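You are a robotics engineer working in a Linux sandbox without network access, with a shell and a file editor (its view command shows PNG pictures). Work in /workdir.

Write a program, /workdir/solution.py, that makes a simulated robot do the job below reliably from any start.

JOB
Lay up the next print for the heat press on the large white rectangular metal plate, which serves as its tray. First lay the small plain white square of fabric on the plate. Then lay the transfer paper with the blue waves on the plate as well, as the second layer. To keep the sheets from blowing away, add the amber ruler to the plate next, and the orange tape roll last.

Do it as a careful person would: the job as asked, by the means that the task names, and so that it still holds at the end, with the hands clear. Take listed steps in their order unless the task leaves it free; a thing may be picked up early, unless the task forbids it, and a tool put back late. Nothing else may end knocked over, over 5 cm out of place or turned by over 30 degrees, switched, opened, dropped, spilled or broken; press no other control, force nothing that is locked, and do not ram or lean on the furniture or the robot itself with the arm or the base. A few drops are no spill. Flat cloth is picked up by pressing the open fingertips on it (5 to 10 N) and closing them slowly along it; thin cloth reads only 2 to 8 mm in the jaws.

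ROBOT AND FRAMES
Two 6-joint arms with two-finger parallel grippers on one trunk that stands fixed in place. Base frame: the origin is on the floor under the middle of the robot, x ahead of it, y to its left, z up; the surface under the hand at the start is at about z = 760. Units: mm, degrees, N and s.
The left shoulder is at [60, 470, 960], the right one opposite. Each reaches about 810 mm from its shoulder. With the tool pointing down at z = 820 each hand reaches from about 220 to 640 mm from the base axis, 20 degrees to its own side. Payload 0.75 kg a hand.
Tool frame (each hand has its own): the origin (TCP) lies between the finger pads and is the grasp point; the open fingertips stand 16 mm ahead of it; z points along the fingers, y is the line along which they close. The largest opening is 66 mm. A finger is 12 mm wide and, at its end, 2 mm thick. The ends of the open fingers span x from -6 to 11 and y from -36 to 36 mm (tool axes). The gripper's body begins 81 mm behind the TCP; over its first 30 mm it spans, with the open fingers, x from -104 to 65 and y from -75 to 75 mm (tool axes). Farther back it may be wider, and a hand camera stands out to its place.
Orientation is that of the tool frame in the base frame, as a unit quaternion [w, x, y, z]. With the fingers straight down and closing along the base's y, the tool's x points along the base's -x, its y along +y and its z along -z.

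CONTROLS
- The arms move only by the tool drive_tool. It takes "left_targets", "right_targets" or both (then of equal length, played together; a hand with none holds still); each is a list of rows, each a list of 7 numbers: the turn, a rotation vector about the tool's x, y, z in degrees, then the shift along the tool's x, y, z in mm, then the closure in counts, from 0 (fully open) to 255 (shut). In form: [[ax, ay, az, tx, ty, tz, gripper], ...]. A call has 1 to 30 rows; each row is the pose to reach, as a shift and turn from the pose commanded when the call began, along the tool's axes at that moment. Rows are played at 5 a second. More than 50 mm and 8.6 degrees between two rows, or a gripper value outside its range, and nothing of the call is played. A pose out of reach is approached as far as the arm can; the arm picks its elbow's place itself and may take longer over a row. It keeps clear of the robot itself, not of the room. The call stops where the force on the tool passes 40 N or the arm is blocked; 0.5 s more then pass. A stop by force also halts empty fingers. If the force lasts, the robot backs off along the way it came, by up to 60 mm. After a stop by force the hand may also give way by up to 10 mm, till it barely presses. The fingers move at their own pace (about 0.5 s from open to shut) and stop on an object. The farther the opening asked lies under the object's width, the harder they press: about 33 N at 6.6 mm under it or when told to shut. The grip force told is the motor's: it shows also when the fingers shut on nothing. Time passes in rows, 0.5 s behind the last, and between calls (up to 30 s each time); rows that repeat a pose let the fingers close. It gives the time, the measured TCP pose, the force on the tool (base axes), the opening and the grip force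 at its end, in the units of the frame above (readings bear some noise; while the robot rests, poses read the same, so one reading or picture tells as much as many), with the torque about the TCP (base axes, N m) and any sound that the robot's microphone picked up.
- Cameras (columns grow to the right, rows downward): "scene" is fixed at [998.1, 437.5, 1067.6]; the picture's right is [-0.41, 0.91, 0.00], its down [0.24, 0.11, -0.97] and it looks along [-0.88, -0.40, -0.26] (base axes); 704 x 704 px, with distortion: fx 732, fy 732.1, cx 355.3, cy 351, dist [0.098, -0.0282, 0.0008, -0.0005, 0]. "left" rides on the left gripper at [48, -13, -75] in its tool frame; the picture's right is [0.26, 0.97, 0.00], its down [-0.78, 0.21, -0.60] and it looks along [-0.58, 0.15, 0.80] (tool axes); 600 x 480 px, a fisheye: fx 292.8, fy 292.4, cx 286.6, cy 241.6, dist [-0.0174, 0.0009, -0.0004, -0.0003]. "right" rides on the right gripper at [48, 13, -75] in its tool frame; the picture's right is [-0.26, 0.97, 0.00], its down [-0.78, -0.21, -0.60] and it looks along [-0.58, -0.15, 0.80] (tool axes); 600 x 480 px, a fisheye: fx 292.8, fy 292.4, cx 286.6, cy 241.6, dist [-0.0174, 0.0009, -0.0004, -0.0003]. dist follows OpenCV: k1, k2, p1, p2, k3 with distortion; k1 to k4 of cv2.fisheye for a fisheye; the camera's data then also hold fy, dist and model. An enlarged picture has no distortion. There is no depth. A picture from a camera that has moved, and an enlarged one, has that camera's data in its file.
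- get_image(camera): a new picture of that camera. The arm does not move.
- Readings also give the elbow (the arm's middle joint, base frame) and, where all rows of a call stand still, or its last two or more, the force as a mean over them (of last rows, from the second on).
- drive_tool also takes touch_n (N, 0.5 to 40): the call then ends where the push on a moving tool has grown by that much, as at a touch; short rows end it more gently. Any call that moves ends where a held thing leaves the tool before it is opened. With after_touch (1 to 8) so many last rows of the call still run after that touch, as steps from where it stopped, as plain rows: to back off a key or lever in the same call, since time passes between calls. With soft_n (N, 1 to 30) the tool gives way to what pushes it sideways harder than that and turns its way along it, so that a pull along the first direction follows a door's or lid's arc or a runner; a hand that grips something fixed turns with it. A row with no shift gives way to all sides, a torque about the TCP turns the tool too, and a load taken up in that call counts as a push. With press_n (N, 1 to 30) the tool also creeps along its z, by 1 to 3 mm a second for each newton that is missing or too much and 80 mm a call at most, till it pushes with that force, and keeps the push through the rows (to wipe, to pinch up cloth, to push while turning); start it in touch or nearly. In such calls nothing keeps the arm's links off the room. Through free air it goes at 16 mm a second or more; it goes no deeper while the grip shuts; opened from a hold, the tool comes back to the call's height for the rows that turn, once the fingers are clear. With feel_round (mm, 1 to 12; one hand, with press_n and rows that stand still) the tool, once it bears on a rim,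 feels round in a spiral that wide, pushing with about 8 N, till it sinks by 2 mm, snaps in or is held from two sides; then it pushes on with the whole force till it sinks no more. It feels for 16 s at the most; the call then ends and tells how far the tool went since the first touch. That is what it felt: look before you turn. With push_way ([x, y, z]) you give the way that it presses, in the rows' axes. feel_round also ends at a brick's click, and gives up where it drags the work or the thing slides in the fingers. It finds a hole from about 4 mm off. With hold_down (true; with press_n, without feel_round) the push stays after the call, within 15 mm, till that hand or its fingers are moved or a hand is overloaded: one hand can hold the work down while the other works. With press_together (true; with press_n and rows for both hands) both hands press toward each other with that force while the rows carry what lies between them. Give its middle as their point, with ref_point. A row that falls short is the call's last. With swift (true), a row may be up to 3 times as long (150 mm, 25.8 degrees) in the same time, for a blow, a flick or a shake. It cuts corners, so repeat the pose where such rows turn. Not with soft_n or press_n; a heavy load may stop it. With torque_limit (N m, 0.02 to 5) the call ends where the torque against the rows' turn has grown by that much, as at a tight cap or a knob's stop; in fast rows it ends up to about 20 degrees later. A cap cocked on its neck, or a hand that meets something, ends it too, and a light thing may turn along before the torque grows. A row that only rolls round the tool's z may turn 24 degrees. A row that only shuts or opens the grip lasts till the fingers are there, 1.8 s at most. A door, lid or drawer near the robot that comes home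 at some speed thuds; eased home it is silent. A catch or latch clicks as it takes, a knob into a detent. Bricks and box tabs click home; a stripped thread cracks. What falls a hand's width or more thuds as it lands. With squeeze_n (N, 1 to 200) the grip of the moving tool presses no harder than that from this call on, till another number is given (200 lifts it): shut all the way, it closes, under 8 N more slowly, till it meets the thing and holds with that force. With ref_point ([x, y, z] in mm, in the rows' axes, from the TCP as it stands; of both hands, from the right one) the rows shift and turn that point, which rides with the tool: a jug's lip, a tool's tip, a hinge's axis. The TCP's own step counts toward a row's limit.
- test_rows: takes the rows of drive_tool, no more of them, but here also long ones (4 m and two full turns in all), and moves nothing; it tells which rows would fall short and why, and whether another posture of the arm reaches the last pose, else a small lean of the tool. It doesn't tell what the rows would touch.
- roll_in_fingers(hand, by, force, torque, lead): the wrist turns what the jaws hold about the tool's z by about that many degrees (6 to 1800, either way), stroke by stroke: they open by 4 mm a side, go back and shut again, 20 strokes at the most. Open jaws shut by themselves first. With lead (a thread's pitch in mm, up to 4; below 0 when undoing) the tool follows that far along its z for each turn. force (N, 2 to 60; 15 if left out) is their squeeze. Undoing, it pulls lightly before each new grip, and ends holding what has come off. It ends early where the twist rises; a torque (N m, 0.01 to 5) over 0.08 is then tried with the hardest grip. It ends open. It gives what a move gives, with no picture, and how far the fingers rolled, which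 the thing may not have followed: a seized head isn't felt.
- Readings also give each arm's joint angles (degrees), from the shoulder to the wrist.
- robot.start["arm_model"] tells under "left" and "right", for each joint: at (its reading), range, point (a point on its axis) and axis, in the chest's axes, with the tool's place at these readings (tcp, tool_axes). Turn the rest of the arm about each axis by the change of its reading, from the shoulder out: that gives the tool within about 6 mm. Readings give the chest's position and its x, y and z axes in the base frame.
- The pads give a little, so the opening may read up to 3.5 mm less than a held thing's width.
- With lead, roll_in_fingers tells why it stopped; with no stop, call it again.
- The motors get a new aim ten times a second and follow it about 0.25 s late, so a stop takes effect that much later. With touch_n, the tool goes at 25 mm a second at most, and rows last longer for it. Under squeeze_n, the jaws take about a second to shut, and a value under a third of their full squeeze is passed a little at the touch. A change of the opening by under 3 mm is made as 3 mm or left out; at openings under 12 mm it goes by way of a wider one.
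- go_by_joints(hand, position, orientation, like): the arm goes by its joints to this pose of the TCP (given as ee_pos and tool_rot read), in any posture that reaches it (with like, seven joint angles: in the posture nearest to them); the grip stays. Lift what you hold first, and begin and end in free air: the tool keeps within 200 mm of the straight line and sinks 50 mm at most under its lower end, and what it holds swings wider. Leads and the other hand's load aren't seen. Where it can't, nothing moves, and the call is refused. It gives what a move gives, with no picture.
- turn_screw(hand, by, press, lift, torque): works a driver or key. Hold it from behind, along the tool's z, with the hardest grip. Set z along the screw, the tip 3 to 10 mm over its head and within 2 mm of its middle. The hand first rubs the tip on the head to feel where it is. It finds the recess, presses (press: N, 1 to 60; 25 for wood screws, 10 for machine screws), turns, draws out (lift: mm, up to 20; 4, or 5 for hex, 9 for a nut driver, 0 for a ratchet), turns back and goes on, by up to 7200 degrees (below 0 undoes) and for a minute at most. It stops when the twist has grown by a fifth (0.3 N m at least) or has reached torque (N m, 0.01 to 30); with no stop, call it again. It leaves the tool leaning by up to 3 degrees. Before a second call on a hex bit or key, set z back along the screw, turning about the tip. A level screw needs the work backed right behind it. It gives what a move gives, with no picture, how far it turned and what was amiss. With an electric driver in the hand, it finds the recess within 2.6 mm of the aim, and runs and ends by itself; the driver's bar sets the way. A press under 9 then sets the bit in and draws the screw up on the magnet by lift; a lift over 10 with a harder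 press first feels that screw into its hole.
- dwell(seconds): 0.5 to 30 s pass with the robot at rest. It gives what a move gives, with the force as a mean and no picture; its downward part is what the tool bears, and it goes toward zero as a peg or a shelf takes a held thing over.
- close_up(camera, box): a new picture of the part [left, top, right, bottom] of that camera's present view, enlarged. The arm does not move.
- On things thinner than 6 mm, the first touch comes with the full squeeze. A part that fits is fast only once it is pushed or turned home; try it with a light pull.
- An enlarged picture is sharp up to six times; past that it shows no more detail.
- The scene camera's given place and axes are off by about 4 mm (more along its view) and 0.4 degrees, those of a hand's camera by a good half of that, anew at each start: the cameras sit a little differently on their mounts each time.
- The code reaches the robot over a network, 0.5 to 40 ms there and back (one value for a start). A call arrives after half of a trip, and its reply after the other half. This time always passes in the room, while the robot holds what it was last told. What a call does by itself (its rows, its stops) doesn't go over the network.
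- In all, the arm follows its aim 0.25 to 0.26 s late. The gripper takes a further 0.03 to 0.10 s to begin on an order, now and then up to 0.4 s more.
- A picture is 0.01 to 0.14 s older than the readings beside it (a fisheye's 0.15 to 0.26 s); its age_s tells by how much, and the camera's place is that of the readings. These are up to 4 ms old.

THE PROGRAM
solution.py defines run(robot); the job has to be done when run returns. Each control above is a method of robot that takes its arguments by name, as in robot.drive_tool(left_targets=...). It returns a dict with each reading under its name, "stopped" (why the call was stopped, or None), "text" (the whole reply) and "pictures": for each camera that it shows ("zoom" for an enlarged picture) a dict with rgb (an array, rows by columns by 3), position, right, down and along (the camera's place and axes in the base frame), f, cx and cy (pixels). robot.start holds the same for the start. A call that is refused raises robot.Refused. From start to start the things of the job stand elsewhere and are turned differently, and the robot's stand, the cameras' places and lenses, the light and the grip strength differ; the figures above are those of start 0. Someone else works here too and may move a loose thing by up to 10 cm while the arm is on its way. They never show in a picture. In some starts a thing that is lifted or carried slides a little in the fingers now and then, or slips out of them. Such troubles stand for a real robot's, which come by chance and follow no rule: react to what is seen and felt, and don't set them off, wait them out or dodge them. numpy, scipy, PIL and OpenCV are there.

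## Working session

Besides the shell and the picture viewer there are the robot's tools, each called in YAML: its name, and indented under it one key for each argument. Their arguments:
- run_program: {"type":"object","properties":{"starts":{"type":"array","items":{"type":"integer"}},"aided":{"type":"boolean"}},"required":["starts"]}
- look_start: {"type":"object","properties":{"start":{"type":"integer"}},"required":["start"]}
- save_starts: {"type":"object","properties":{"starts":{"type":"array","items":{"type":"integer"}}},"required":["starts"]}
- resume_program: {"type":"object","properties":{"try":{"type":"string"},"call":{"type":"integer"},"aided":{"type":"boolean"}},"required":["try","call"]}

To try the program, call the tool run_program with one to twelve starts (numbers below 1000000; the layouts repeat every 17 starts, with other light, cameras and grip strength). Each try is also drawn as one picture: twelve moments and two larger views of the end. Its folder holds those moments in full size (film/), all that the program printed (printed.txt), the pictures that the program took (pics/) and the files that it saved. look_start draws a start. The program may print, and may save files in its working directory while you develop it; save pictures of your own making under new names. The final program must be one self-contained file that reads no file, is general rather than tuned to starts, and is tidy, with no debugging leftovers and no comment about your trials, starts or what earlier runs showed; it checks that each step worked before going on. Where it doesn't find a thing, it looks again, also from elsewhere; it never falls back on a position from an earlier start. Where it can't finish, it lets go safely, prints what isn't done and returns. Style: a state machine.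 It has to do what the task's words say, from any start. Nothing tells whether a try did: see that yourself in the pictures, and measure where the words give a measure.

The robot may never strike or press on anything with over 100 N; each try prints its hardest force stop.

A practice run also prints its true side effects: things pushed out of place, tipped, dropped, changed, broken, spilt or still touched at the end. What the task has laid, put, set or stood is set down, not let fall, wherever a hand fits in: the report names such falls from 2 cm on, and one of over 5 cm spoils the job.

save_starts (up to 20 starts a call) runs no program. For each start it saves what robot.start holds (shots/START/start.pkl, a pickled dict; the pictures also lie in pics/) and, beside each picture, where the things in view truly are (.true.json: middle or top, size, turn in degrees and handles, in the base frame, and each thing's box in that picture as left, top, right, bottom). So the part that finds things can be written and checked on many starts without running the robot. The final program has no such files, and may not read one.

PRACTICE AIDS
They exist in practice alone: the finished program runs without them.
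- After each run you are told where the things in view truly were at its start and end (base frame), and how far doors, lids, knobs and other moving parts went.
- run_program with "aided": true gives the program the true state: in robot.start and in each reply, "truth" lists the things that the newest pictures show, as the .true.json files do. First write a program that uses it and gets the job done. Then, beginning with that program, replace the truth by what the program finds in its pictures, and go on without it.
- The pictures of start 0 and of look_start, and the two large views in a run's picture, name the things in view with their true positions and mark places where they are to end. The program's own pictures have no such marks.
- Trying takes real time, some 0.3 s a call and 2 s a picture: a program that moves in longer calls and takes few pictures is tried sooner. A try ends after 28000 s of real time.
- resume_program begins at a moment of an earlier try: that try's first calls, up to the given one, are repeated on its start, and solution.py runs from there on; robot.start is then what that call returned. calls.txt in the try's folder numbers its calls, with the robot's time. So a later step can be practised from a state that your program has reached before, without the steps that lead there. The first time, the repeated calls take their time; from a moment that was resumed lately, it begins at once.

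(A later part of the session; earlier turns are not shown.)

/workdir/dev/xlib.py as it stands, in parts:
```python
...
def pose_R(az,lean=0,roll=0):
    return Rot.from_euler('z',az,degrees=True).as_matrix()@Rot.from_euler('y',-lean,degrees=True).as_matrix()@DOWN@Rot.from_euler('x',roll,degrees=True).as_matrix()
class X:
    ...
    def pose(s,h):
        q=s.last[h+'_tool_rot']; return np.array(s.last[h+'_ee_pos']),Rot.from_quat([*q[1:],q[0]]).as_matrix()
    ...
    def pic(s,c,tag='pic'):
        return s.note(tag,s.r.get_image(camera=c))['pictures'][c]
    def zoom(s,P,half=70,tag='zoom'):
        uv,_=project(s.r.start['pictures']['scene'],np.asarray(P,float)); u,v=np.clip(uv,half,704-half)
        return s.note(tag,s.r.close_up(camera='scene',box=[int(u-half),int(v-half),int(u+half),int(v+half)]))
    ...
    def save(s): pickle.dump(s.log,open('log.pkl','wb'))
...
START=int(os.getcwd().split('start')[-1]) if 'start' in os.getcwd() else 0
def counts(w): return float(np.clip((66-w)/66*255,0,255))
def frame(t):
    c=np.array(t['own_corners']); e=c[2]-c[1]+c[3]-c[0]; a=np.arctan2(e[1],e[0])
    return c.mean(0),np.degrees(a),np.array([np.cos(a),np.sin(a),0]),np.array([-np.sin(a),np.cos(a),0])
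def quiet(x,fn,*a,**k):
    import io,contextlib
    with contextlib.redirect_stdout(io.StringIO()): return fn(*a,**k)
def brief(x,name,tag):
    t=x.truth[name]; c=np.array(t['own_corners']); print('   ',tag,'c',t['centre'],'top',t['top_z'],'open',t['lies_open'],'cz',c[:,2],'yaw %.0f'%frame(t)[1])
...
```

run_program:
  starts: [0,17,34,51]
  aided: true

```text
start 0: the program ran to its end; ended at 37 s after 28 calls; force stops 0; side effects: none; picture: runs/006_start0/film.png
truly, at the start (base frame, mm): blank fabric patch middle [440.0, -140.0, 761.0], its own corners [[397.0, -98.0, 761.0], [403.0, -188.0, 761.0], [483.0, -182.0, 761.0], [477.0, -92.0, 761.0]], 100% lying open; blank photo plate middle [339.0, 118.0, 761.0], turned 104.0 degrees; wave transfer middle [320.0, -140.0, 760.0], its own corners [[275.0, -86.0, 760.0], [266.0, -186.0, 760.0], [365.0, -194.0, 760.0], [374.0, -95.0, 760.0]], 100% lying open; amber ruler middle [454.0, 289.0, 761.0], turned 92.0 degrees; heat tape roll middle [335.0, 309.0, 766.0], turned -4.0 degrees; flower transfer middle [570.0, 420.0, 760.0], its own corners [[515.0, 464.0, 760.0], [526.0, 365.0, 760.0], [625.0, 375.0, 760.0], [615.0, 475.0, 760.0]], 100% lying open; lint roller middle [523.0, 204.0, 786.0], turned -86.0 degrees; sticky roll middle [526.0, 150.0, 786.0], turned to 0.0 degrees (shut 0.0, open 360.0)
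truly, at the end (base frame, mm): blank fabric patch middle [440.0, -141.0, 761.0], its own corners [[396.0, -100.0, 761.0], [404.0, -189.0, 761.0], [483.0, -182.0, 761.0], [475.0, -92.0, 761.0]], 100% lying open; blank photo plate middle [339.0, 118.0, 761.0], turned 104.0 degrees; wave transfer middle [358.0, -153.0, 760.0], its own corners [[310.0, -102.0, 760.0], [306.0, -201.0, 760.0], [406.0, -205.0, 760.0], [410.0, -105.0, 760.0]], 100% lying open; amber ruler middle [454.0, 289.0, 761.0], turned 92.0 degrees; heat tape roll middle [335.0, 309.0, 766.0], turned -4.0 degrees; flower transfer middle [570.0, 420.0, 760.0], its own corners [[515.0, 464.0, 760.0], [526.0, 365.0, 760.0], [625.0, 375.0, 760.0], [615.0, 475.0, 760.0]], 100% lying open; lint roller middle [523.0, 204.0, 786.0], turned -86.0 degrees; sticky roll middle [526.0, 150.0, 786.0], turned to 0.0 degrees (shut 0.0, open 360.0)
truly, parts that move: sticky roll turns from 0 (shut) to 360 (open) degrees: 0 at the start, 0 to 0 on the way, 0 at the end
VAR 0 0 90 40 10 0
    before c [320.0, -140.0, 760.0] top 760.0 open 1.0 cz [760. 760. 760. 760.] yaw -5
#7 press: t=10.9 pos=[321.1, -134.5, 777.2] f=[-0.8, -1.4, 16.3] tq=[-0.36, 0.61, 0.01] w=40.0 ff=0.5 stop=
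      mean [-0.6, -1.94, 14.7]
   SEE [ 321.  -138.6  776.9] drot [-0.2  1.5  1.1] dpos [-0.1 -4.1 -0.3] n 319 roll -0.63 lean 0.38
#9 half: t=13.0 pos=[320.0, -132.0, 777.1] f=[0.4, 0.7, 19.8] tq=[-0.43, 0.57, -0.06] w=20.7 ff=1.3 stop=
      mean [-1.46, -0.48, 15.57]
    half c [329.0, -137.0, 760.0] top 760.0 open 1.0 cz [760. 760. 760. 760.] yaw -5
#11 pinch: t=15.1 pos=[319.2, -132.0, 777.1] f=[-8.2, -8.2, 16.1] tq=[0.15, -0.05, -0.07] w=0.0 ff=25.9 stop=
      mean [-7.14, -6.53, 14.54]
    shut c [338.0, -138.0, 760.0] top 760.0 open 1.0 cz [760. 760. 760. 760.] yaw -6
#13 lift: t=17.1 pos=[314.7, -141.9, 810.8] f=[1.0, -0.2, -9.7] tq=[0.29, -0.17, -0.03] w=0.0 ff=26.7 stop=
      mean [-0.23, 0.28, -9.71]
    lift c [334.0, -147.0, 760.0] top 760.0 open 1.0 cz [760. 760. 760. 760.] yaw -4
VAR 0 0 90 60 22 0
    before c [334.0, -147.0, 760.0] top 760.0 open 1.0 cz [760. 760. 760. 760.] yaw -4
#21 press: t=25.8 pos=[334.5, -140.6, 777.4] f=[-6.3, -8.7, 27.6] tq=[-0.23, 1.09, 0.12] w=60.5 ff=2.1 stop=
      mean [-3.99, -5.77, 24.62]
   SEE [ 334.2 -144.8  776.9] drot [-0.1  1.5  1.1] dpos [-0.3 -4.2 -0.5] n 331 roll -0.70 lean 0.59
#23 half: t=27.8 pos=[333.5, -137.0, 777.3] f=[-6.7, -4.2, 28.0] tq=[-0.49, 0.64, 0.05] w=30.2 ff=2.1 stop=
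      mean [-5.9, -4.92, 26.03]
    half c [349.0, -142.0, 760.0] top 760.0 open 1.0 cz [760. 760. 760. 760.] yaw -4
#25 pinch: t=34.6 pos=[334.5, -134.7, 776.9] f=[-11.0, -9.3, 27.3] tq=[0.02, -0.03, -0.09] w=0.0 ff=25.0 stop=
      mean [-9.69, -7.9, 28.94]
    shut c [365.0, -142.0, 760.0] top 760.0 open 1.0 cz [760. 760. 760. 760.] yaw -6
#27 lift: t=36.8 pos=[328.6, -147.4, 806.6] f=[-2.0, -1.4, -0.3] tq=[0.09, -0.08, 0.0] w=0.0 ff=26.0 stop=stopped in row 6 (right hand): the held thing left the tool;
    lift c [358.0, -153.0, 760.0] top 760.0 open 1.0 cz [760. 760. 760. 760.] yaw -2

start 17: the program ran to its end; ended at 54 s after 38 calls; force stops 0; side effects: none; picture: runs/006_start17/film.png
truly, at the start (base frame, mm): blank fabric patch middle [440.0, -140.0, 761.0], its own corners [[397.0, -98.0, 761.0], [403.0, -188.0, 761.0], [483.0, -182.0, 761.0], [477.0, -92.0, 761.0]], 100% lying open; blank photo plate middle [339.0, 118.0, 761.0], turned 104.0 degrees; wave transfer middle [320.0, -140.0, 760.0], its own corners [[275.0, -86.0, 760.0], [266.0, -186.0, 760.0], [365.0, -194.0, 760.0], [374.0, -95.0, 760.0]], 100% lying open; amber ruler middle [454.0, 289.0, 761.0], turned 92.0 degrees; heat tape roll middle [335.0, 309.0, 766.0], turned -4.0 degrees; lint roller middle [523.0, 204.0, 786.0], turned -86.0 degrees; flower transfer middle [570.0, 420.0, 760.0], its own corners [[515.0, 464.0, 760.0], [526.0, 365.0, 760.0], [625.0, 375.0, 760.0], [615.0, 475.0, 760.0]], 100% lying open; sticky roll middle [526.0, 150.0, 786.0], turned to 0.0 degrees (shut 0.0, open 360.0)
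truly, at the end (base frame, mm): blank fabric patch middle [440.0, -140.0, 761.0], its own corners [[397.0, -98.0, 761.0], [403.0, -188.0, 761.0], [483.0, -182.0, 761.0], [477.0, -92.0, 761.0]], 100% lying open; blank photo plate middle [339.0, 118.0, 761.0], turned 104.0 degrees; wave transfer middle [330.0, -133.0, 767.0], its own corners [[286.0, -83.0, 765.0], [284.0, -181.0, 764.0], [376.0, -173.0, 760.0], [378.0, -96.0, 776.0]], 90% lying open; amber ruler middle [454.0, 289.0, 761.0], turned 92.0 degrees; heat tape roll middle [335.0, 309.0, 766.0], turned -4.0 degrees; lint roller middle [523.0, 204.0, 786.0], turned -86.0 degrees; flower transfer middle [570.0, 420.0, 760.0], its own corners [[515.0, 464.0, 760.0], [526.0, 365.0, 760.0], [625.0, 375.0, 760.0], [615.0, 475.0, 760.0]], 100% lying open; sticky roll middle [526.0, 150.0, 786.0], turned to 0.0 degrees (shut 0.0, open 360.0)
truly, parts that move: sticky roll turns from 0 (shut) to 360 (open) degrees: 0 at the start, 0 to 0 on the way, 0 at the end
VAR 40 0 0 40 8 0
    before c [320.0, -140.0, 760.0] top 760.0 open 1.0 cz [760. 760. 760. 760.] yaw -5
#7 press: t=9.3 pos=[360.1, -142.4, 776.9] f=[0.8, 0.1, 13.4] tq=[-0.09, 0.17, -0.05] w=39.9 ff=0.0 stop=
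      mean [-0.35, -1.4, 13.64]
   SEE [ 361.1 -143.2  780.4] drot [-0.1  1.1  0.9] dpos [ 1.  -0.8  3.5] n 90 roll 0.20 lean 0.37
#9 half: t=11.4 pos=[360.8, -141.9, 777.1] f=[2.8, 2.5, 14.7] tq=[-0.39, 0.45, -0.06] w=19.5 ff=2.9 stop=
      mean [0.91, -0.1, 13.89]
    half c [324.0, -136.0, 763.0] top 775.0 open 0.94 cz [763. 763. 761. 761.] yaw -10
#11 pinch: t=18.8 pos=[360.5, -140.8, 777.0] f=[-2.2, -1.8, 12.3] tq=[0.11, -0.06, 0.0] w=2.6 ff=6.1 stop=
      mean [-3.01, -2.99, 13.22]
    shut c [324.0, -140.0, 765.0] top 779.0 open 0.86 cz [764. 764. 761. 767.] yaw -5
#13 lift: t=20.7 pos=[353.5, -148.9, 807.8] f=[-0.2, -0.2, -9.4] tq=[0.17, -0.27, 0.03] w=1.7 ff=3.3 stop=
      mean [-0.46, -0.4, -9.27]
    lift c [315.0, -150.0, 792.0] top 811.0 open 0.8 cz [779. 807. 780. 773.] yaw -3
#17 open: t=25.4 pos=[364.5, -138.5, 784.0] f=[-0.3, -0.2, -0.8] tq=[0.15, -0.24, 0.01] w=39.6 ff=0.0 stop=
      mean [-0.12, -0.02, -0.11]
    after c [326.0, -138.0, 768.0] top 780.0 open 0.95 cz [764. 763. 760. 777.] yaw -3
VAR 40 0 0 30 15 0
    before c [326.0, -138.0, 768.0] top 780.0 open 0.95 cz [764. 763. 760. 777.] yaw -3
#26 press: t=35.5 pos=[366.3, -134.7, 777.0] f=[-5.0, -5.5, 19.2] tq=[-0.02, 0.06, -0.03] w=30.0 ff=1.5 stop=
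      mean [-3.65, -4.25, 18.62]
   SEE [ 367.2 -135.8  780.5] drot [0.5 1.1 1. ] dpos [ 0.9 -1.1  3.5] n 26 roll 0.81 lean 0.86
#28 half: t=38.3 pos=[367.2, -134.0, 777.2] f=[-10.4, -9.2, 18.8] tq=[0.01, 0.21, -0.01] w=15.5 ff=4.2 stop=
      mean [-6.47, -7.66, 19.05]
    half c [330.0, -133.0, 767.0] top 785.0 open 0.8 cz [763. 770. 761. 766.] yaw -2
#30 pinch: t=45.4 pos=[367.9, -133.3, 777.1] f=[-4.5, -5.0, 18.7] tq=[0.06, 0.11, -0.01] w=2.0 ff=11.4 stop=
      mean [-3.65, -4.6, 19.72]
    shut c [332.0, -134.0, 767.0] top 780.0 open 0.82 cz [768. 777. 761. 771.] yaw 3
#32 lift: t=47.6 pos=[358.8, -144.2, 807.9] f=[0.5, 0.3, -9.6] tq=[0.2, -0.28, 0.01] w=1.7 ff=9.6 stop=
      mean [0.06, -0.1, -9.19]
    lift c [321.0, -146.0, 795.0] top 811.0 open 0.78 cz [788. 808. 787. 784.] yaw 3
#36 open: t=52.1 pos=[369.1, -135.0, 784.1] f=[-4.3, -3.8, -0.7] tq=[0.27, -0.29, 0.05] w=30.4 ff=0.1 stop=
      mean [-1.12, -1.1, -0.28]
    after c [330.0, -133.0, 767.0] top 778.0 open 0.9 cz [765. 764. 760. 776.] yaw -2

start 34: the program ran to its end; ended at 40 s after 28 calls; force stops 0; side effects: none; picture: runs/006_start34/film.png
truly, at the start (base frame, mm): blank fabric patch middle [440.0, -140.0, 761.0], its own corners [[397.0, -98.0, 761.0], [403.0, -188.0, 761.0], [483.0, -182.0, 761.0], [477.0, -92.0, 761.0]], 100% lying open; blank photo plate middle [339.0, 118.0, 761.0], turned 104.0 degrees; wave transfer middle [320.0, -140.0, 760.0], its own corners [[275.0, -86.0, 760.0], [266.0, -186.0, 760.0], [365.0, -194.0, 760.0], [374.0, -95.0, 760.0]], 100% lying open; amber ruler middle [454.0, 289.0, 761.0], turned 92.0 degrees; heat tape roll middle [335.0, 309.0, 766.0], turned -4.0 degrees; lint roller middle [523.0, 204.0, 786.0], turned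 -86.0 degrees; sticky roll middle [526.0, 150.0, 786.0], turned to 0.0 degrees (shut 0.0, open 360.0); flower transfer middle [570.0, 420.0, 760.0], its own corners [[515.0, 464.0, 760.0], [526.0, 365.0, 760.0], [625.0, 375.0, 760.0], [615.0, 475.0, 760.0]], 100% lying open
truly, at the end (base frame, mm): blank fabric patch middle [440.0, -140.0, 761.0], its own corners [[397.0, -98.0, 761.0], [403.0, -188.0, 761.0], [483.0, -182.0, 761.0], [477.0, -92.0, 761.0]], 100% lying open; blank photo plate middle [339.0, 118.0, 761.0], turned 104.0 degrees; wave transfer middle [322.0, -146.0, 764.0], its own corners [[264.0, -107.0, 768.0], [284.0, -205.0, 762.0], [376.0, -184.0, 776.0], [362.0, -91.0, 770.0]], 100% lying open; amber ruler middle [454.0, 289.0, 761.0], turned 92.0 degrees; heat tape roll middle [335.0, 309.0, 766.0], turned -4.0 degrees; lint roller middle [523.0, 204.0, 786.0], turned -86.0 degrees; sticky roll middle [526.0, 150.0, 786.0], turned to 0.0 degrees (shut 0.0, open 360.0); flower transfer middle [570.0, 420.0, 760.0], its own corners [[515.0, 464.0, 760.0], [526.0, 365.0, 760.0], [625.0, 375.0, 760.0], [615.0, 475.0, 760.0]], 100% lying open
truly, parts that move: sticky roll turns from 0 (shut) to 360 (open) degrees: 0 at the start, 0 to 0 on the way, 0 at the end
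VAR 32 -32 45 24 8 0
    before c [320.0, -140.0, 760.0] top 760.0 open 1.0 cz [760. 760. 760. 760.] yaw -5
#7 press: t=10.0 pos=[348.1, -171.2, 777.0] f=[-2.4, -2.4, 11.9] tq=[0.2, 0.01, -0.01] w=24.4 ff=0.0 stop=
      mean [-1.02, -1.56, 12.12]
   SEE [ 351.  -173.5  772.8] drot [-0.5  1.4  1.2] dpos [ 2.9 -2.3 -4.2] n 85 roll -0.17 lean 0.55
#9 half: t=12.6 pos=[347.8, -169.6, 777.2] f=[0.9, 0.9, 2.3] tq=[0.14, -0.15, 0.05] w=11.6 ff=2.7 stop=stopped in row 5 (right hand): the held thing left the tool;
      mean [-0.44, 0.65, 13.67]
    half c [322.0, -140.0, 763.0] top 771.0 open 1.0 cz [763. 760. 761. 771.] yaw -4
#11 pinch: t=20.2 pos=[351.6, -166.5, 777.5] f=[-2.1, -3.5, 13.6] tq=[-0.16, 0.2, -0.01] w=0.7 ff=0.0 stop=
      mean [-2.72, -2.81, 13.75]
    shut c [325.0, -137.0, 763.0] top 768.0 open 1.0 cz [763. 760. 761. 768.] yaw -3
#13 lift: t=22.2 pos=[344.6, -174.1, 811.4] f=[0.9, -0.4, -10.9] tq=[0.21, -0.3, 0.05] w=0.0 ff=26.2 stop=
      mean [0.02, 0.1, -9.73]
    lift c [318.0, -143.0, 761.0] top 765.0 open 1.0 cz [760. 760. 763. 760.] yaw -2
VAR 32 32 45 30 15 0
    before c [318.0, -143.0, 761.0] top 765.0 open 1.0 cz [760. 760. 763. 760.] yaw -2
#21 press: t=31.6 pos=[351.1, -106.9, 777.1] f=[-6.6, -6.4, 17.7] tq=[-0.24, -0.12, 0.03] w=30.0 ff=0.0 stop=
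      mean [-4.8, -4.45, 17.26]
   SEE [ 353.2 -108.9  770.8] drot [ 0.4 -0.8  1.1] dpos [ 2.1 -2.  -6.3] n 79 roll -0.64 lean 3.05
#23 half: t=34.4 pos=[353.9, -108.0, 777.2] f=[-4.7, -6.7, 0.4] tq=[0.27, -0.16, -0.04] w=13.2 ff=0.6 stop=stopped in row 5 (right hand): the held thing left the tool;
      mean [0.69, -0.55, 19.64]
    half c [324.0, -138.0, 774.0] top 794.0 open 0.97 cz [779. 794. 788. 760.] yaw 2
#25 pinch: t=37.8 pos=[360.3, -100.9, 777.4] f=[-3.7, -7.2, 19.6] tq=[-0.22, 0.25, -0.03] w=0.0 ff=26.0 stop=
      mean [-5.78, -7.53, 18.53]
    shut c [331.0, -135.0, 767.0] top 779.0 open 1.0 cz [774. 776. 779. 762.] yaw 12
#27 lift: t=40.0 pos=[353.2, -110.3, 807.4] f=[0.7, 0.2, -9.4] tq=[0.22, -0.24, 0.01] w=0.0 ff=25.6 stop=
      mean [0.61, 0.24, -9.36]
    lift c [322.0, -146.0, 764.0] top 776.0 open 1.0 cz [768. 762. 776. 770.] yaw 11

start 51: the program ran to its end; ended at 65 s after 38 calls; force stops 0; side effects: none; picture: runs/006_start51/film.png
truly, at the start (base frame, mm): blank fabric patch middle [440.0, -140.0, 761.0], its own corners [[397.0, -98.0, 761.0], [403.0, -188.0, 761.0], [483.0, -182.0, 761.0], [477.0, -92.0, 761.0]], 100% lying open; blank photo plate middle [339.0, 118.0, 761.0], turned 104.0 degrees; wave transfer middle [320.0, -140.0, 760.0], its own corners [[275.0, -86.0, 760.0], [266.0, -186.0, 760.0], [365.0, -194.0, 760.0], [374.0, -95.0, 760.0]], 100% lying open; amber ruler middle [454.0, 289.0, 761.0], turned 92.0 degrees; heat tape roll middle [335.0, 309.0, 766.0], turned -4.0 degrees; lint roller middle [523.0, 204.0, 786.0], turned -86.0 degrees; sticky roll middle [526.0, 150.0, 786.0], turned to 0.0 degrees (shut 0.0, open 360.0); flower transfer middle [570.0, 420.0, 760.0], its own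 corners [[515.0, 464.0, 760.0], [526.0, 365.0, 760.0], [625.0, 375.0, 760.0], [615.0, 475.0, 760.0]], 100% lying open
truly, at the end (base frame, mm): blank fabric patch middle [440.0, -140.0, 761.0], its own corners [[397.0, -98.0, 761.0], [403.0, -188.0, 761.0], [483.0, -182.0, 761.0], [477.0, -92.0, 761.0]], 100% lying open; blank photo plate middle [339.0, 118.0, 761.0], turned 104.0 degrees; wave transfer middle [307.0, -134.0, 763.0], its own corners [[267.0, -80.0, 762.0], [251.0, -174.0, 763.0], [349.0, -190.0, 760.0], [362.0, -91.0, 760.0]], 100% lying open; amber ruler middle [454.0, 289.0, 761.0], turned 92.0 degrees; heat tape roll middle [335.0, 309.0, 766.0], turned -4.0 degrees; lint roller middle [523.0, 204.0, 786.0], turned -86.0 degrees; sticky roll middle [526.0, 150.0, 786.0], turned to 0.0 degrees (shut 0.0, open 360.0); flower transfer middle [570.0, 420.0, 760.0], its own corners [[515.0, 464.0, 760.0], [526.0, 365.0, 760.0], [625.0, 375.0, 760.0], [615.0, 475.0, 760.0]], 100% lying open
truly, parts that move: sticky roll turns from 0 (shut) to 360 (open) degrees: 0 at the start, 0 to 0 on the way, 0 at the end
VAR -43 0 90 44 8 0.3
    before c [320.0, -140.0, 760.0] top 760.0 open 1.0 cz [760. 760. 760. 760.] yaw -5
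#7 press: t=10.9 pos=[273.1, -132.4, 776.7] f=[-1.8, -1.7, 12.3] tq=[0.11, -0.37, -0.1] w=43.6 ff=0.1 stop=
      mean [-0.74, -1.27, 12.41]
   SEE [ 278.5 -135.6  773.1] drot [-0.6  1.2  0.8] dpos [ 5.4 -3.2 -3.6] n 336 roll -0.78 lean 0.56
#9 half: t=13.4 pos=[276.5, -132.1, 777.0] f=[1.7, -3.4, 11.8] tq=[0.08, -0.17, 0.01] w=22.4 ff=1.9 stop=
      mean [0.02, -3.8, 12.92]
    half c [315.0, -137.0, 761.0] top 767.0 open 1.0 cz [764. 765. 760. 760.] yaw -5
#11 pinch: t=20.7 pos=[276.1, -131.7, 777.2] f=[1.4, -2.2, 13.9] tq=[-0.17, 0.01, 0.03] w=1.7 ff=8.2 stop=
      mean [1.06, -1.89, 13.59]
    shut c [306.0, -136.0, 762.0] top 773.0 open 0.94 cz [760. 763. 760. 762.] yaw -6
#13 lift: t=22.6 pos=[268.6, -140.2, 811.8] f=[-0.5, 0.0, -10.0] tq=[0.28, -0.25, 0.03] w=1.7 ff=8.0 stop=
      mean [-0.48, 0.3, -10.01]
    lift c [294.0, -146.0, 782.0] top 808.0 open 0.84 cz [793. 802. 760. 760.] yaw -9
#17 open: t=28.2 pos=[279.3, -131.7, 782.2] f=[-0.4, 0.6, 0.4] tq=[-0.05, -0.03, 0.02] w=43.9 ff=0.2 stop=
      mean [-0.49, -0.27, 0.3]
    after c [313.0, -138.0, 763.0] top 772.0 open 1.0 cz [761. 763. 760. 760.] yaw -7
VAR -43 0 90 44 8 -0.3
    before c [313.0, -138.0, 763.0] top 772.0 open 1.0 cz [761. 763. 760. 760.] yaw -7
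#26 press: t=39.6 pos=[264.5, -127.6, 776.8] f=[-0.6, 0.4, 13.7] tq=[0.08, -0.35, -0.12] w=43.6 ff=0.0 stop=
      mean [0.29, -0.54, 12.21]
   SEE [ 271.1 -131.   772.6] drot [-0.5  1.2  0.9] dpos [ 6.6 -3.4 -4.2] n 307 roll 0.07 lean 0.24
#28 half: t=43.5 pos=[267.6, -127.7, 777.1] f=[3.5, -2.3, 11.9] tq=[-0.09, -0.09, -0.05] w=22.8 ff=1.5 stop=
      mean [1.62, -2.16, 13.11]
    half c [306.0, -135.0, 762.0] top 771.0 open 1.0 cz [763. 770. 760. 760.] yaw -8
#30 pinch: t=50.5 pos=[267.5, -127.6, 777.2] f=[0.3, -5.2, 13.5] tq=[0.22, -0.22, -0.01] w=1.7 ff=10.0 stop=
      mean [-0.59, -6.39, 13.29]
    shut c [297.0, -134.0, 762.0] top 773.0 open 0.94 cz [760. 763. 760. 761.] yaw -9
#32 lift: t=52.4 pos=[259.4, -136.9, 811.2] f=[0.4, -0.4, -10.8] tq=[0.33, -0.23, 0.04] w=1.7 ff=10.0 stop=
      mean [0.05, -0.34, -10.1]
    lift c [284.0, -144.0, 782.0] top 808.0 open 0.84 cz [793. 801. 760. 760.] yaw -11
#36 open: t=63.0 pos=[272.4, -128.2, 782.4] f=[0.1, 0.9, 0.3] tq=[-0.26, 0.2, -0.04] w=44.2 ff=0.1 stop=
      mean [1.57, 1.75, 0.39]
    after c [307.0, -134.0, 763.0] top 772.0 open 1.0 cz [762. 763. 760. 760.] yaw -8
```

```bash
cd /workdir; python3 - <<'E'
import glob
from PIL import Image,ImageDraw
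fs=sorted(glob.glob('runs/006_start17/pics/*zoom.png'))[:4]+sorted(glob.glob('runs/006_start51/pics/*zoom.png'))[:4]
W=Image.new('RGB',(1600,800))
for i,f in enumerate(fs):
    im=Image.open(f).convert('RGB').resize((400,400)); ImageDraw.Draw(im).text((3,3),f,fill=(255,255,0)); W.paste(im,(i%4*400,i//4*400))
W.save('dev/m.png')
E
```

```text
(no output)
```

View /workdir/dev/m.png

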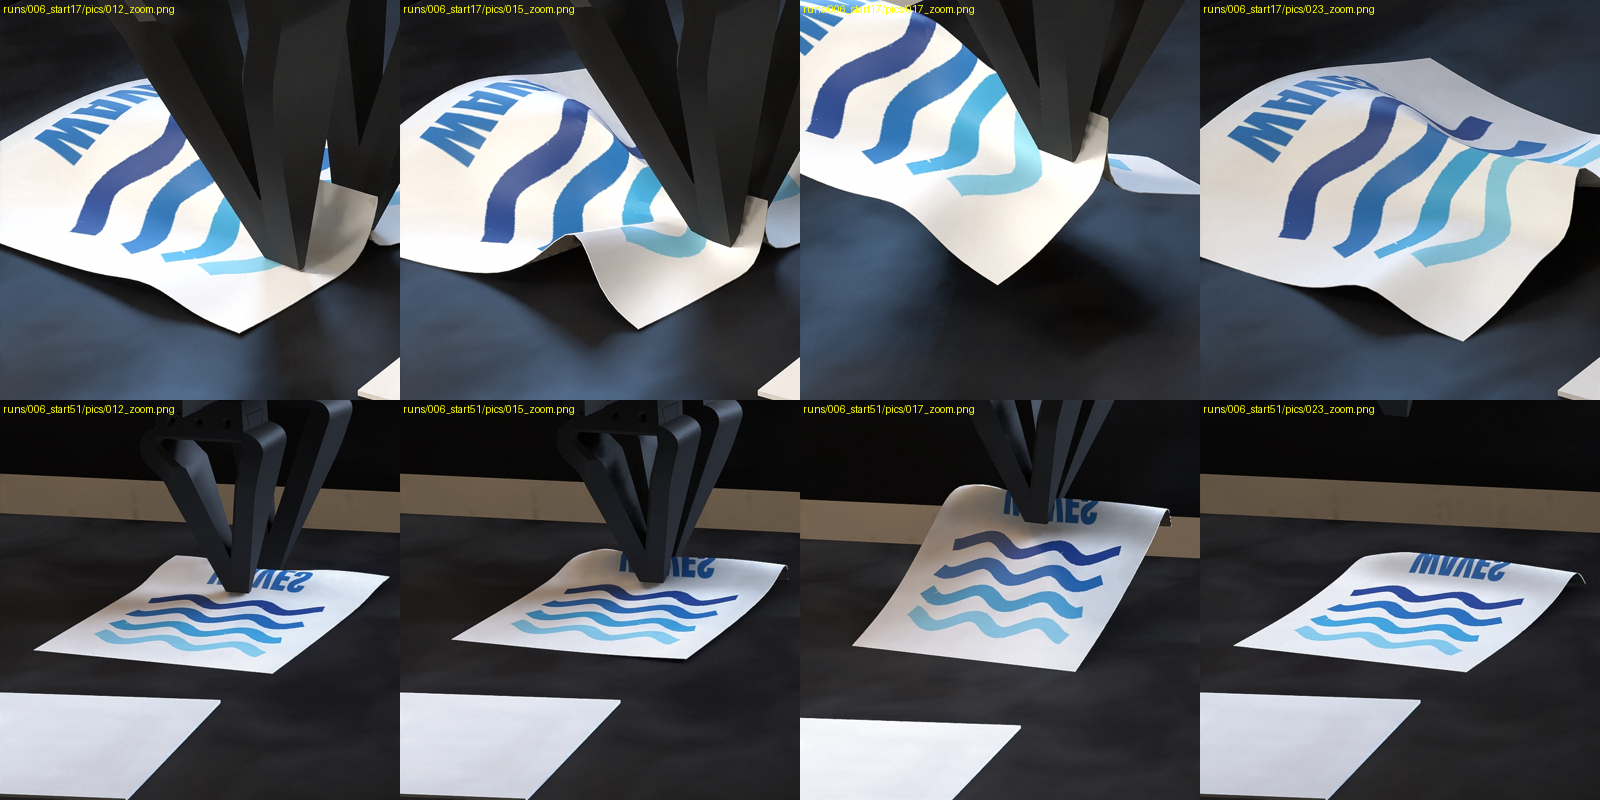

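```bash
cd /workdir; cat > dev/e5.py <<'E'
import sys
def run(robot):
    out=sys.stdout; sys.stdout=open('out.txt','w')
    x=X(robot); h='right'
    F='blank fabric patch'; P_='wave transfer'
    def D(half,d,w): return -(half-d+w/2)
    V=[[(F,0,0,0,20,7,0),(P_,0,D(50,18,30),0,30,7,0)],
       [(F,0,0,0,28,7,0),(P_,0,D(50,12,24),0,24,7,0)],
       [(F,0,D(45,20,30),0,30,7,0),(P_,0,D(50,22,32),0,32,7,1)],
       [(F,-30,0,0,24,7,0),(P_,0,D(50,22,32),0,32,7,-1)],
       [(F,0,0,0,14,7,0),(P_,0,D(50,38,50),0,50,7,0)],
       [(F,0,0,0,24,7,.7),(P_,0,D(50,15,26),0,26,4,0)],
       [(F,0,D(45,12,22),0,22,7,0),(P_,0,D(50,25,36),0,36,4,0)],
       [(F,0,D(45,20,30),0,30,5,1),(P_,0,D(50,25,36),0,36,7,2)]][START//17%8]
    for (name,u,v,daz,w,press,roll) in V:
        c,a,eu,ev=frame(x.truth[name]); P=c+u*eu+v*ev; R=pose_R(a+daz,0,roll)
        print('VAR',name[:9],u,v,daz,w,press,roll)
        quiet(x,x.to,h,np.r_[P[:2],860],R,grip=counts(w),hold=2)
        quiet(x,x.to,h,np.r_[P[:2],835],R,hold=2)
        f=quiet(x,see,x,h); Dr=f['R']@x.pose(h)[1].T; dp=f['p']-x.pose(h)[0]
        for z in (795,782): quiet(x,x.to,h,np.r_[P[:2],z]-dp,Dr.T@R,hold=1)
        quiet(x,x.jaws,h,counts(w),n=10,press_n=press,tag='press')
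        print('    pressed: roll %.2f'%np.degrees(np.arcsin((Dr@x.pose(h)[1])[2,1])),'off',np.round((x.pose(h)[0]+dp-P)@np.array([eu,ev,[0,0,1]]).T,1),'Fz',x.last[h+'_mean force'][2])
        t0=x.last['t']; r=quiet(x,x.jaws,h,255,n=8,post=2,press_n=press,tag='pinch'); print('    shut w',r[h+'_width'],'ff',r[h+'_finger_force'],'dt %.1f'%(r['t']-t0),r['stopped']); x.zoom(c); brief(x,name,'shut')
        r=quiet(x,x.by,h,[0,0,100],step=12,tag='lift',hold=2); x.zoom(c+[0,0,30]); print('    lift w',r[h+'_width'],'ff',r[h+'_finger_force'],'z',r[h+'_ee_pos'][2],r['stopped']); brief(x,name,'lift'); x.pic(h)
        if x.truth[name]['top_z']>790:
            s=np.array([0,-25,0.]) if v else np.zeros(3)
            quiet(x,x.to,h,np.r_[P[:2],815]-dp+s*.4,step=10,hold=1)
            quiet(x,x.to,h,np.r_[P[:2],781]-dp+s,step=10,hold=1)
            quiet(x,x.jaws,h,255,n=6,press_n=3,tag='press')
            quiet(x,x.jaws,h,counts(w),n=6,press_n=3,tag='open'); x.zoom(c); brief(x,name,'opened')
            quiet(x,x.by,h,[0,0,110],step=15,hold=2); x.zoom(c); brief(x,name,'after')
    x.save(); sys.stdout.close(); sys.stdout=out
E
cat dev/geo.py dev/fit0.py dev/xlib.py dev/e5.py > solution.py
```

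```text
(no output)
```

run_program:
  starts: [0,17,34,51,68,85,102,119]
  aided: true

```text
start 0: the program ran to its end; ended at 38 s after 22 calls; force stops 0; side effects: none; picture: runs/007_start0/film.png
truly, at the start (base frame, mm): blank fabric patch middle [440.0, -140.0, 761.0], its own corners [[397.0, -98.0, 761.0], [403.0, -188.0, 761.0], [483.0, -182.0, 761.0], [477.0, -92.0, 761.0]], 100% lying open; blank photo plate middle [339.0, 118.0, 761.0], turned 104.0 degrees; wave transfer middle [320.0, -140.0, 760.0], its own corners [[275.0, -86.0, 760.0], [266.0, -186.0, 760.0], [365.0, -194.0, 760.0], [374.0, -95.0, 760.0]], 100% lying open; amber ruler middle [454.0, 289.0, 761.0], turned 92.0 degrees; heat tape roll middle [335.0, 309.0, 766.0], turned -4.0 degrees; flower transfer middle [570.0, 420.0, 760.0], its own corners [[515.0, 464.0, 760.0], [526.0, 365.0, 760.0], [625.0, 375.0, 760.0], [615.0, 475.0, 760.0]], 100% lying open; lint roller middle [523.0, 204.0, 786.0], turned -86.0 degrees; sticky roll middle [526.0, 150.0, 786.0], turned to 0.0 degrees (shut 0.0, open 360.0)
truly, at the end (base frame, mm): blank fabric patch middle [432.0, -145.0, 761.0], its own corners [[386.0, -107.0, 761.0], [400.0, -194.0, 761.0], [478.0, -183.0, 761.0], [464.0, -94.0, 761.0]], 100% lying open; blank photo plate middle [339.0, 118.0, 761.0], turned 104.0 degrees; wave transfer middle [313.0, -154.0, 763.0], its own corners [[266.0, -101.0, 765.0], [263.0, -201.0, 767.0], [359.0, -206.0, 771.0], [366.0, -107.0, 762.0]], 100% lying open; amber ruler middle [454.0, 289.0, 761.0], turned 92.0 degrees; heat tape roll middle [335.0, 309.0, 766.0], turned -4.0 degrees; flower transfer middle [570.0, 420.0, 760.0], its own corners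 [[515.0, 464.0, 760.0], [526.0, 365.0, 760.0], [625.0, 375.0, 760.0], [615.0, 475.0, 760.0]], 100% lying open; lint roller middle [523.0, 204.0, 786.0], turned -86.0 degrees; sticky roll middle [526.0, 150.0, 786.0], turned to 0.0 degrees (shut 0.0, open 360.0)
truly, parts that move: sticky roll turns from 0 (shut) to 360 (open) degrees: 0 at the start, 0 to 0 on the way, 0 at the end

start 17: the program ran to its end; ended at 44 s after 29 calls; force stops 0; side effects: none; picture: runs/007_start17/film.png
truly, at the start (base frame, mm): blank fabric patch middle [440.0, -140.0, 761.0], its own corners [[397.0, -98.0, 761.0], [403.0, -188.0, 761.0], [483.0, -182.0, 761.0], [477.0, -92.0, 761.0]], 100% lying open; blank photo plate middle [339.0, 118.0, 761.0], turned 104.0 degrees; wave transfer middle [320.0, -140.0, 760.0], its own corners [[275.0, -86.0, 760.0], [266.0, -186.0, 760.0], [365.0, -194.0, 760.0], [374.0, -95.0, 760.0]], 100% lying open; amber ruler middle [454.0, 289.0, 761.0], turned 92.0 degrees; heat tape roll middle [335.0, 309.0, 766.0], turned -4.0 degrees; lint roller middle [523.0, 204.0, 786.0], turned -86.0 degrees; flower transfer middle [570.0, 420.0, 760.0], its own corners [[515.0, 464.0, 760.0], [526.0, 365.0, 760.0], [625.0, 375.0, 760.0], [615.0, 475.0, 760.0]], 100% lying open; sticky roll middle [526.0, 150.0, 786.0], turned to 0.0 degrees (shut 0.0, open 360.0)
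truly, at the end (base frame, mm): blank fabric patch middle [429.0, -139.0, 761.0], its own corners [[376.0, -113.0, 761.0], [410.0, -195.0, 761.0], [483.0, -163.0, 761.0], [450.0, -83.0, 761.0]], 100% lying open; blank photo plate middle [339.0, 118.0, 761.0], turned 104.0 degrees; wave transfer middle [317.0, -152.0, 760.0], its own corners [[275.0, -96.0, 760.0], [260.0, -195.0, 760.0], [359.0, -209.0, 760.0], [374.0, -110.0, 760.0]], 100% lying open; amber ruler middle [454.0, 289.0, 761.0], turned 92.0 degrees; heat tape roll middle [335.0, 309.0, 766.0], turned -4.0 degrees; lint roller middle [523.0, 204.0, 786.0], turned -86.0 degrees; flower transfer middle [570.0, 420.0, 760.0], its own corners [[515.0, 464.0, 760.0], [526.0, 365.0, 760.0], [625.0, 375.0, 760.0], [615.0, 475.0, 760.0]], 100% lying open; sticky roll middle [526.0, 150.0, 786.0], turned to 0.0 degrees (shut 0.0, open 360.0)
truly, parts that move: sticky roll turns from 0 (shut) to 360 (open) degrees: 0 at the start, 0 to 0 on the way, 0 at the end

start 34: the program ran to its end; ended at 44 s after 29 calls; force stops 0; side effects: none; picture: runs/007_start34/film.png
truly, at the start (base frame, mm): blank fabric patch middle [440.0, -140.0, 761.0], its own corners [[397.0, -98.0, 761.0], [403.0, -188.0, 761.0], [483.0, -182.0, 761.0], [477.0, -92.0, 761.0]], 100% lying open; blank photo plate middle [339.0, 118.0, 761.0], turned 104.0 degrees; wave transfer middle [320.0, -140.0, 760.0], its own corners [[275.0, -86.0, 760.0], [266.0, -186.0, 760.0], [365.0, -194.0, 760.0], [374.0, -95.0, 760.0]], 100% lying open; amber ruler middle [454.0, 289.0, 761.0], turned 92.0 degrees; heat tape roll middle [335.0, 309.0, 766.0], turned -4.0 degrees; lint roller middle [523.0, 204.0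, 786.0], turned -86.0 degrees; sticky roll middle [526.0, 150.0, 786.0], turned to 0.0 degrees (shut 0.0, open 360.0); flower transfer middle [570.0, 420.0, 760.0], its own corners [[515.0, 464.0, 760.0], [526.0, 365.0, 760.0], [625.0, 375.0, 760.0], [615.0, 475.0, 760.0]], 100% lying open
truly, at the end (base frame, mm): blank fabric patch middle [430.0, -191.0, 762.0], its own corners [[378.0, -162.0, 761.0], [406.0, -245.0, 762.0], [479.0, -222.0, 768.0], [454.0, -137.0, 761.0]], 100% lying open; blank photo plate middle [339.0, 118.0, 761.0], turned 104.0 degrees; wave transfer middle [317.0, -158.0, 761.0], its own corners [[275.0, -100.0, 760.0], [260.0, -199.0, 764.0], [358.0, -215.0, 762.0], [374.0, -116.0, 760.0]], 100% lying open; amber ruler middle [454.0, 289.0, 761.0], turned 92.0 degrees; heat tape roll middle [335.0, 309.0, 766.0], turned -4.0 degrees; lint roller middle [523.0, 204.0, 786.0], turned -86.0 degrees; sticky roll middle [526.0, 150.0, 786.0], turned to 0.0 degrees (shut 0.0, open 360.0); flower transfer middle [570.0, 420.0, 760.0], its own corners [[515.0, 464.0, 760.0], [526.0, 365.0, 760.0], [625.0, 375.0, 760.0], [615.0, 475.0, 760.0]], 100% lying open
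truly, parts that move: sticky roll turns from 0 (shut) to 360 (open) degrees: 0 at the start, 0 to 0 on the way, 0 at the end

start 51: the program ran to its end; ended at 51 s after 36 calls; force stops 0; side effects: none; picture: runs/007_start51/film.png
truly, at the start (base frame, mm): blank fabric patch middle [440.0, -140.0, 761.0], its own corners [[397.0, -98.0, 761.0], [403.0, -188.0, 761.0], [483.0, -182.0, 761.0], [477.0, -92.0, 761.0]], 100% lying open; blank photo plate middle [339.0, 118.0, 761.0], turned 104.0 degrees; wave transfer middle [320.0, -140.0, 760.0], its own corners [[275.0, -86.0, 760.0], [266.0, -186.0, 760.0], [365.0, -194.0, 760.0], [374.0, -95.0, 760.0]], 100% lying open; amber ruler middle [454.0, 289.0, 761.0], turned 92.0 degrees; heat tape roll middle [335.0, 309.0, 766.0], turned -4.0 degrees; lint roller middle [523.0, 204.0, 786.0], turned -86.0 degrees; sticky roll middle [526.0, 150.0, 786.0], turned to 0.0 degrees (shut 0.0, open 360.0); flower transfer middle [570.0, 420.0, 760.0], its own corners [[515.0, 464.0, 760.0], [526.0, 365.0, 760.0], [625.0, 375.0, 760.0], [615.0, 475.0, 760.0]], 100% lying open
truly, at the end (base frame, mm): blank fabric patch middle [435.0, -120.0, 765.0], its own corners [[393.0, -100.0, 762.0], [401.0, -101.0, 761.0], [453.0, -111.0, 762.0], [465.0, -110.0, 761.0]], 53% lying open; blank photo plate middle [339.0, 118.0, 761.0], turned 104.0 degrees; wave transfer middle [309.0, -172.0, 768.0], its own corners [[257.0, -127.0, 767.0], [274.0, -222.0, 770.0], [352.0, -221.0, 782.0], [354.0, -122.0, 775.0]], 94% lying open; amber ruler middle [454.0, 289.0, 761.0], turned 92.0 degrees; heat tape roll middle [335.0, 309.0, 766.0], turned -4.0 degrees; lint roller middle [523.0, 204.0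, 786.0], turned -86.0 degrees; sticky roll middle [526.0, 150.0, 786.0], turned to 0.0 degrees (shut 0.0, open 360.0); flower transfer middle [570.0, 420.0, 760.0], its own corners [[515.0, 464.0, 760.0], [526.0, 365.0, 760.0], [625.0, 375.0, 760.0], [615.0, 475.0, 760.0]], 100% lying open
truly, parts that move: sticky roll turns from 0 (shut) to 360 (open) degrees: 0 at the start, 0 to 0 on the way, 0 at the end

start 68: the program ran to its end; ended at 43 s after 29 calls; force stops 0; side effects: none; picture: runs/007_start68/film.png
truly, at the start (base frame, mm): blank fabric patch middle [440.0, -140.0, 761.0], its own corners [[397.0, -98.0, 761.0], [403.0, -188.0, 761.0], [483.0, -182.0, 761.0], [477.0, -92.0, 761.0]], 100% lying open; blank photo plate middle [339.0, 118.0, 761.0], turned 104.0 degrees; wave transfer middle [320.0, -140.0, 760.0], its own corners [[275.0, -86.0, 760.0], [266.0, -186.0, 760.0], [365.0, -194.0, 760.0], [374.0, -95.0, 760.0]], 100% lying open; amber ruler middle [454.0, 289.0, 761.0], turned 92.0 degrees; heat tape roll middle [335.0, 309.0, 766.0], turned -4.0 degrees; flower transfer middle [570.0, 420.0, 760.0], its own corners [[515.0, 464.0, 760.0], [526.0, 365.0, 760.0], [625.0, 375.0, 760.0], [615.0, 475.0, 760.0]], 100% lying open; lint roller middle [523.0, 204.0, 786.0], turned -86.0 degrees; sticky roll middle [526.0, 150.0, 786.0], turned to 0.0 degrees (shut 0.0, open 360.0)
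truly, at the end (base frame, mm): blank fabric patch middle [435.0, -145.0, 761.0], its own corners [[392.0, -103.0, 761.0], [399.0, -193.0, 761.0], [478.0, -187.0, 761.0], [471.0, -97.0, 761.0]], 100% lying open; blank photo plate middle [339.0, 118.0, 761.0], turned 104.0 degrees; wave transfer middle [321.0, -167.0, 764.0], its own corners [[276.0, -115.0, 760.0], [271.0, -209.0, 768.0], [363.0, -215.0, 761.0], [375.0, -126.0, 761.0]], 94% lying open; amber ruler middle [454.0, 289.0, 761.0], turned 92.0 degrees; heat tape roll middle [335.0, 309.0, 766.0], turned -4.0 degrees; flower transfer middle [570.0, 420.0, 760.0], its own corners [[515.0, 464.0, 760.0], [526.0, 365.0, 760.0], [625.0, 375.0, 760.0], [615.0, 475.0, 760.0]], 100% lying open; lint roller middle [523.0, 204.0, 786.0], turned -86.0 degrees; sticky roll middle [526.0, 150.0, 786.0], turned to 0.0 degrees (shut 0.0, open 360.0)
truly, parts that move: sticky roll turns from 0 (shut) to 360 (open) degrees: 0 at the start, 0 to 0 on the way, 0 at the end

start 85: the program ran to its end; ended at 39 s after 29 calls; force stops 0; side effects: none; picture: runs/007_start85/film.png
truly, at the start (base frame, mm): blank fabric patch middle [440.0, -140.0, 761.0], its own corners [[397.0, -98.0, 761.0], [403.0, -188.0, 761.0], [483.0, -182.0, 761.0], [477.0, -92.0, 761.0]], 100% lying open; blank photo plate middle [339.0, 118.0, 761.0], turned 104.0 degrees; wave transfer middle [320.0, -140.0, 760.0], its own corners [[275.0, -86.0, 760.0], [266.0, -186.0, 760.0], [365.0, -194.0, 760.0], [374.0, -95.0, 760.0]], 100% lying open; amber ruler middle [454.0, 289.0, 761.0], turned 92.0 degrees; heat tape roll middle [335.0, 309.0, 766.0], turned -4.0 degrees; lint roller middle [523.0, 204.0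, 786.0], turned -86.0 degrees; sticky roll middle [526.0, 150.0, 786.0], turned to 0.0 degrees (shut 0.0, open 360.0); flower transfer middle [570.0, 420.0, 760.0], its own corners [[515.0, 464.0, 760.0], [526.0, 365.0, 760.0], [625.0, 375.0, 760.0], [615.0, 475.0, 760.0]], 100% lying open
truly, at the end (base frame, mm): blank fabric patch middle [435.0, -134.0, 761.0], its own corners [[377.0, -124.0, 761.0], [429.0, -192.0, 761.0], [493.0, -147.0, 761.0], [440.0, -75.0, 761.0]], 100% lying open; blank photo plate middle [339.0, 118.0, 761.0], turned 104.0 degrees; wave transfer middle [317.0, -149.0, 761.0], its own corners [[271.0, -95.0, 760.0], [264.0, -194.0, 760.0], [363.0, -202.0, 764.0], [371.0, -103.0, 760.0]], 100% lying open; amber ruler middle [454.0, 289.0, 761.0], turned 92.0 degrees; heat tape roll middle [335.0, 309.0, 766.0], turned -4.0 degrees; lint roller middle [523.0, 204.0, 786.0], turned -86.0 degrees; sticky roll middle [526.0, 150.0, 786.0], turned to 0.0 degrees (shut 0.0, open 360.0); flower transfer middle [570.0, 420.0, 760.0], its own corners [[515.0, 464.0, 760.0], [526.0, 365.0, 760.0], [625.0, 375.0, 760.0], [615.0, 475.0, 760.0]], 100% lying open
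truly, parts that move: sticky roll turns from 0 (shut) to 360 (open) degrees: 0 at the start, 0 to 0 on the way, 0 at the end

start 102: the program ran to its end; ended at 48 s after 29 calls; force stops 0; side effects: none; picture: runs/007_start102/film.png
truly, at the start (base frame, mm): blank fabric patch middle [440.0, -140.0, 761.0], its own corners [[397.0, -98.0, 761.0], [403.0, -188.0, 761.0], [483.0, -182.0, 761.0], [477.0, -92.0, 761.0]], 100% lying open; blank photo plate middle [339.0, 118.0, 761.0], turned 104.0 degrees; wave transfer middle [320.0, -140.0, 760.0], its own corners [[275.0, -86.0, 760.0], [266.0, -186.0, 760.0], [365.0, -194.0, 760.0], [374.0, -95.0, 760.0]], 100% lying open; amber ruler middle [454.0, 289.0, 761.0], turned 92.0 degrees; heat tape roll middle [335.0, 309.0, 766.0], turned -4.0 degrees; lint roller middle [523.0, 204.0, 786.0], turned -86.0 degrees; sticky roll middle [526.0, 150.0, 786.0], turned to 0.0 degrees (shut 0.0, open 360.0); flower transfer middle [570.0, 420.0, 760.0], its own corners [[515.0, 464.0, 760.0], [526.0, 365.0, 760.0], [625.0, 375.0, 760.0], [615.0, 475.0, 760.0]], 100% lying open
truly, at the end (base frame, mm): blank fabric patch middle [433.0, -150.0, 761.0], its own corners [[390.0, -108.0, 761.0], [397.0, -198.0, 761.0], [475.0, -192.0, 761.0], [470.0, -102.0, 761.0]], 100% lying open; blank photo plate middle [339.0, 118.0, 761.0], turned 104.0 degrees; wave transfer middle [312.0, -172.0, 767.0], its own corners [[268.0, -119.0, 761.0], [264.0, -217.0, 767.0], [334.0, -220.0, 788.0], [364.0, -130.0, 781.0]], 91% lying open; amber ruler middle [454.0, 289.0, 761.0], turned 92.0 degrees; heat tape roll middle [335.0, 309.0, 766.0], turned -4.0 degrees; lint roller middle [523.0, 204.0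, 786.0], turned -86.0 degrees; sticky roll middle [526.0, 150.0, 786.0], turned to 0.0 degrees (shut 0.0, open 360.0); flower transfer middle [570.0, 420.0, 760.0], its own corners [[515.0, 464.0, 760.0], [526.0, 365.0, 760.0], [625.0, 375.0, 760.0], [615.0, 475.0, 760.0]], 100% lying open
truly, parts that move: sticky roll turns from 0 (shut) to 360 (open) degrees: 0 at the start, 0 to 0 on the way, 0 at the end

start 119: the program ran to its end; ended at 43 s after 29 calls; force stops 0; side effects: none; picture: runs/007_start119/film.png
truly, at the start (base frame, mm): blank fabric patch middle [440.0, -140.0, 761.0], its own corners [[397.0, -98.0, 761.0], [403.0, -188.0, 761.0], [483.0, -182.0, 761.0], [477.0, -92.0, 761.0]], 100% lying open; blank photo plate middle [339.0, 118.0, 761.0], turned 104.0 degrees; wave transfer middle [320.0, -140.0, 760.0], its own corners [[275.0, -86.0, 760.0], [266.0, -186.0, 760.0], [365.0, -194.0, 760.0], [374.0, -95.0, 760.0]], 100% lying open; amber ruler middle [454.0, 289.0, 761.0], turned 92.0 degrees; heat tape roll middle [335.0, 309.0, 766.0], turned -4.0 degrees; flower transfer middle [570.0, 420.0, 760.0], its own corners [[515.0, 464.0, 760.0], [526.0, 365.0, 760.0], [625.0, 375.0, 760.0], [615.0, 475.0, 760.0]], 100% lying open; lint roller middle [523.0, 204.0, 786.0], turned -86.0 degrees; sticky roll middle [526.0, 150.0, 786.0], turned to 0.0 degrees (shut 0.0, open 360.0)
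truly, at the end (base frame, mm): blank fabric patch middle [414.0, -182.0, 767.0], its own corners [[377.0, -146.0, 771.0], [382.0, -207.0, 761.0], [439.0, -184.0, 790.0], [444.0, -148.0, 761.0]], 57% lying open; blank photo plate middle [339.0, 118.0, 761.0], turned 104.0 degrees; wave transfer middle [316.0, -160.0, 760.0], its own corners [[271.0, -106.0, 760.0], [262.0, -205.0, 760.0], [361.0, -214.0, 760.0], [370.0, -115.0, 760.0]], 100% lying open; amber ruler middle [454.0, 289.0, 761.0], turned 92.0 degrees; heat tape roll middle [335.0, 309.0, 766.0], turned -4.0 degrees; flower transfer middle [570.0, 420.0, 760.0], its own corners [[515.0, 464.0, 760.0], [526.0, 365.0, 760.0], [625.0, 375.0, 760.0], [615.0, 475.0, 760.0]], 100% lying open; lint roller middle [523.0, 204.0, 786.0], turned -86.0 degrees; sticky roll middle [526.0, 150.0, 786.0], turned to 0.0 degrees (shut 0.0, open 360.0)
truly, parts that move: sticky roll turns from 0 (shut) to 360 (open) degrees: 0 at the start, 0 to 0 on the way, 0 at the end
```

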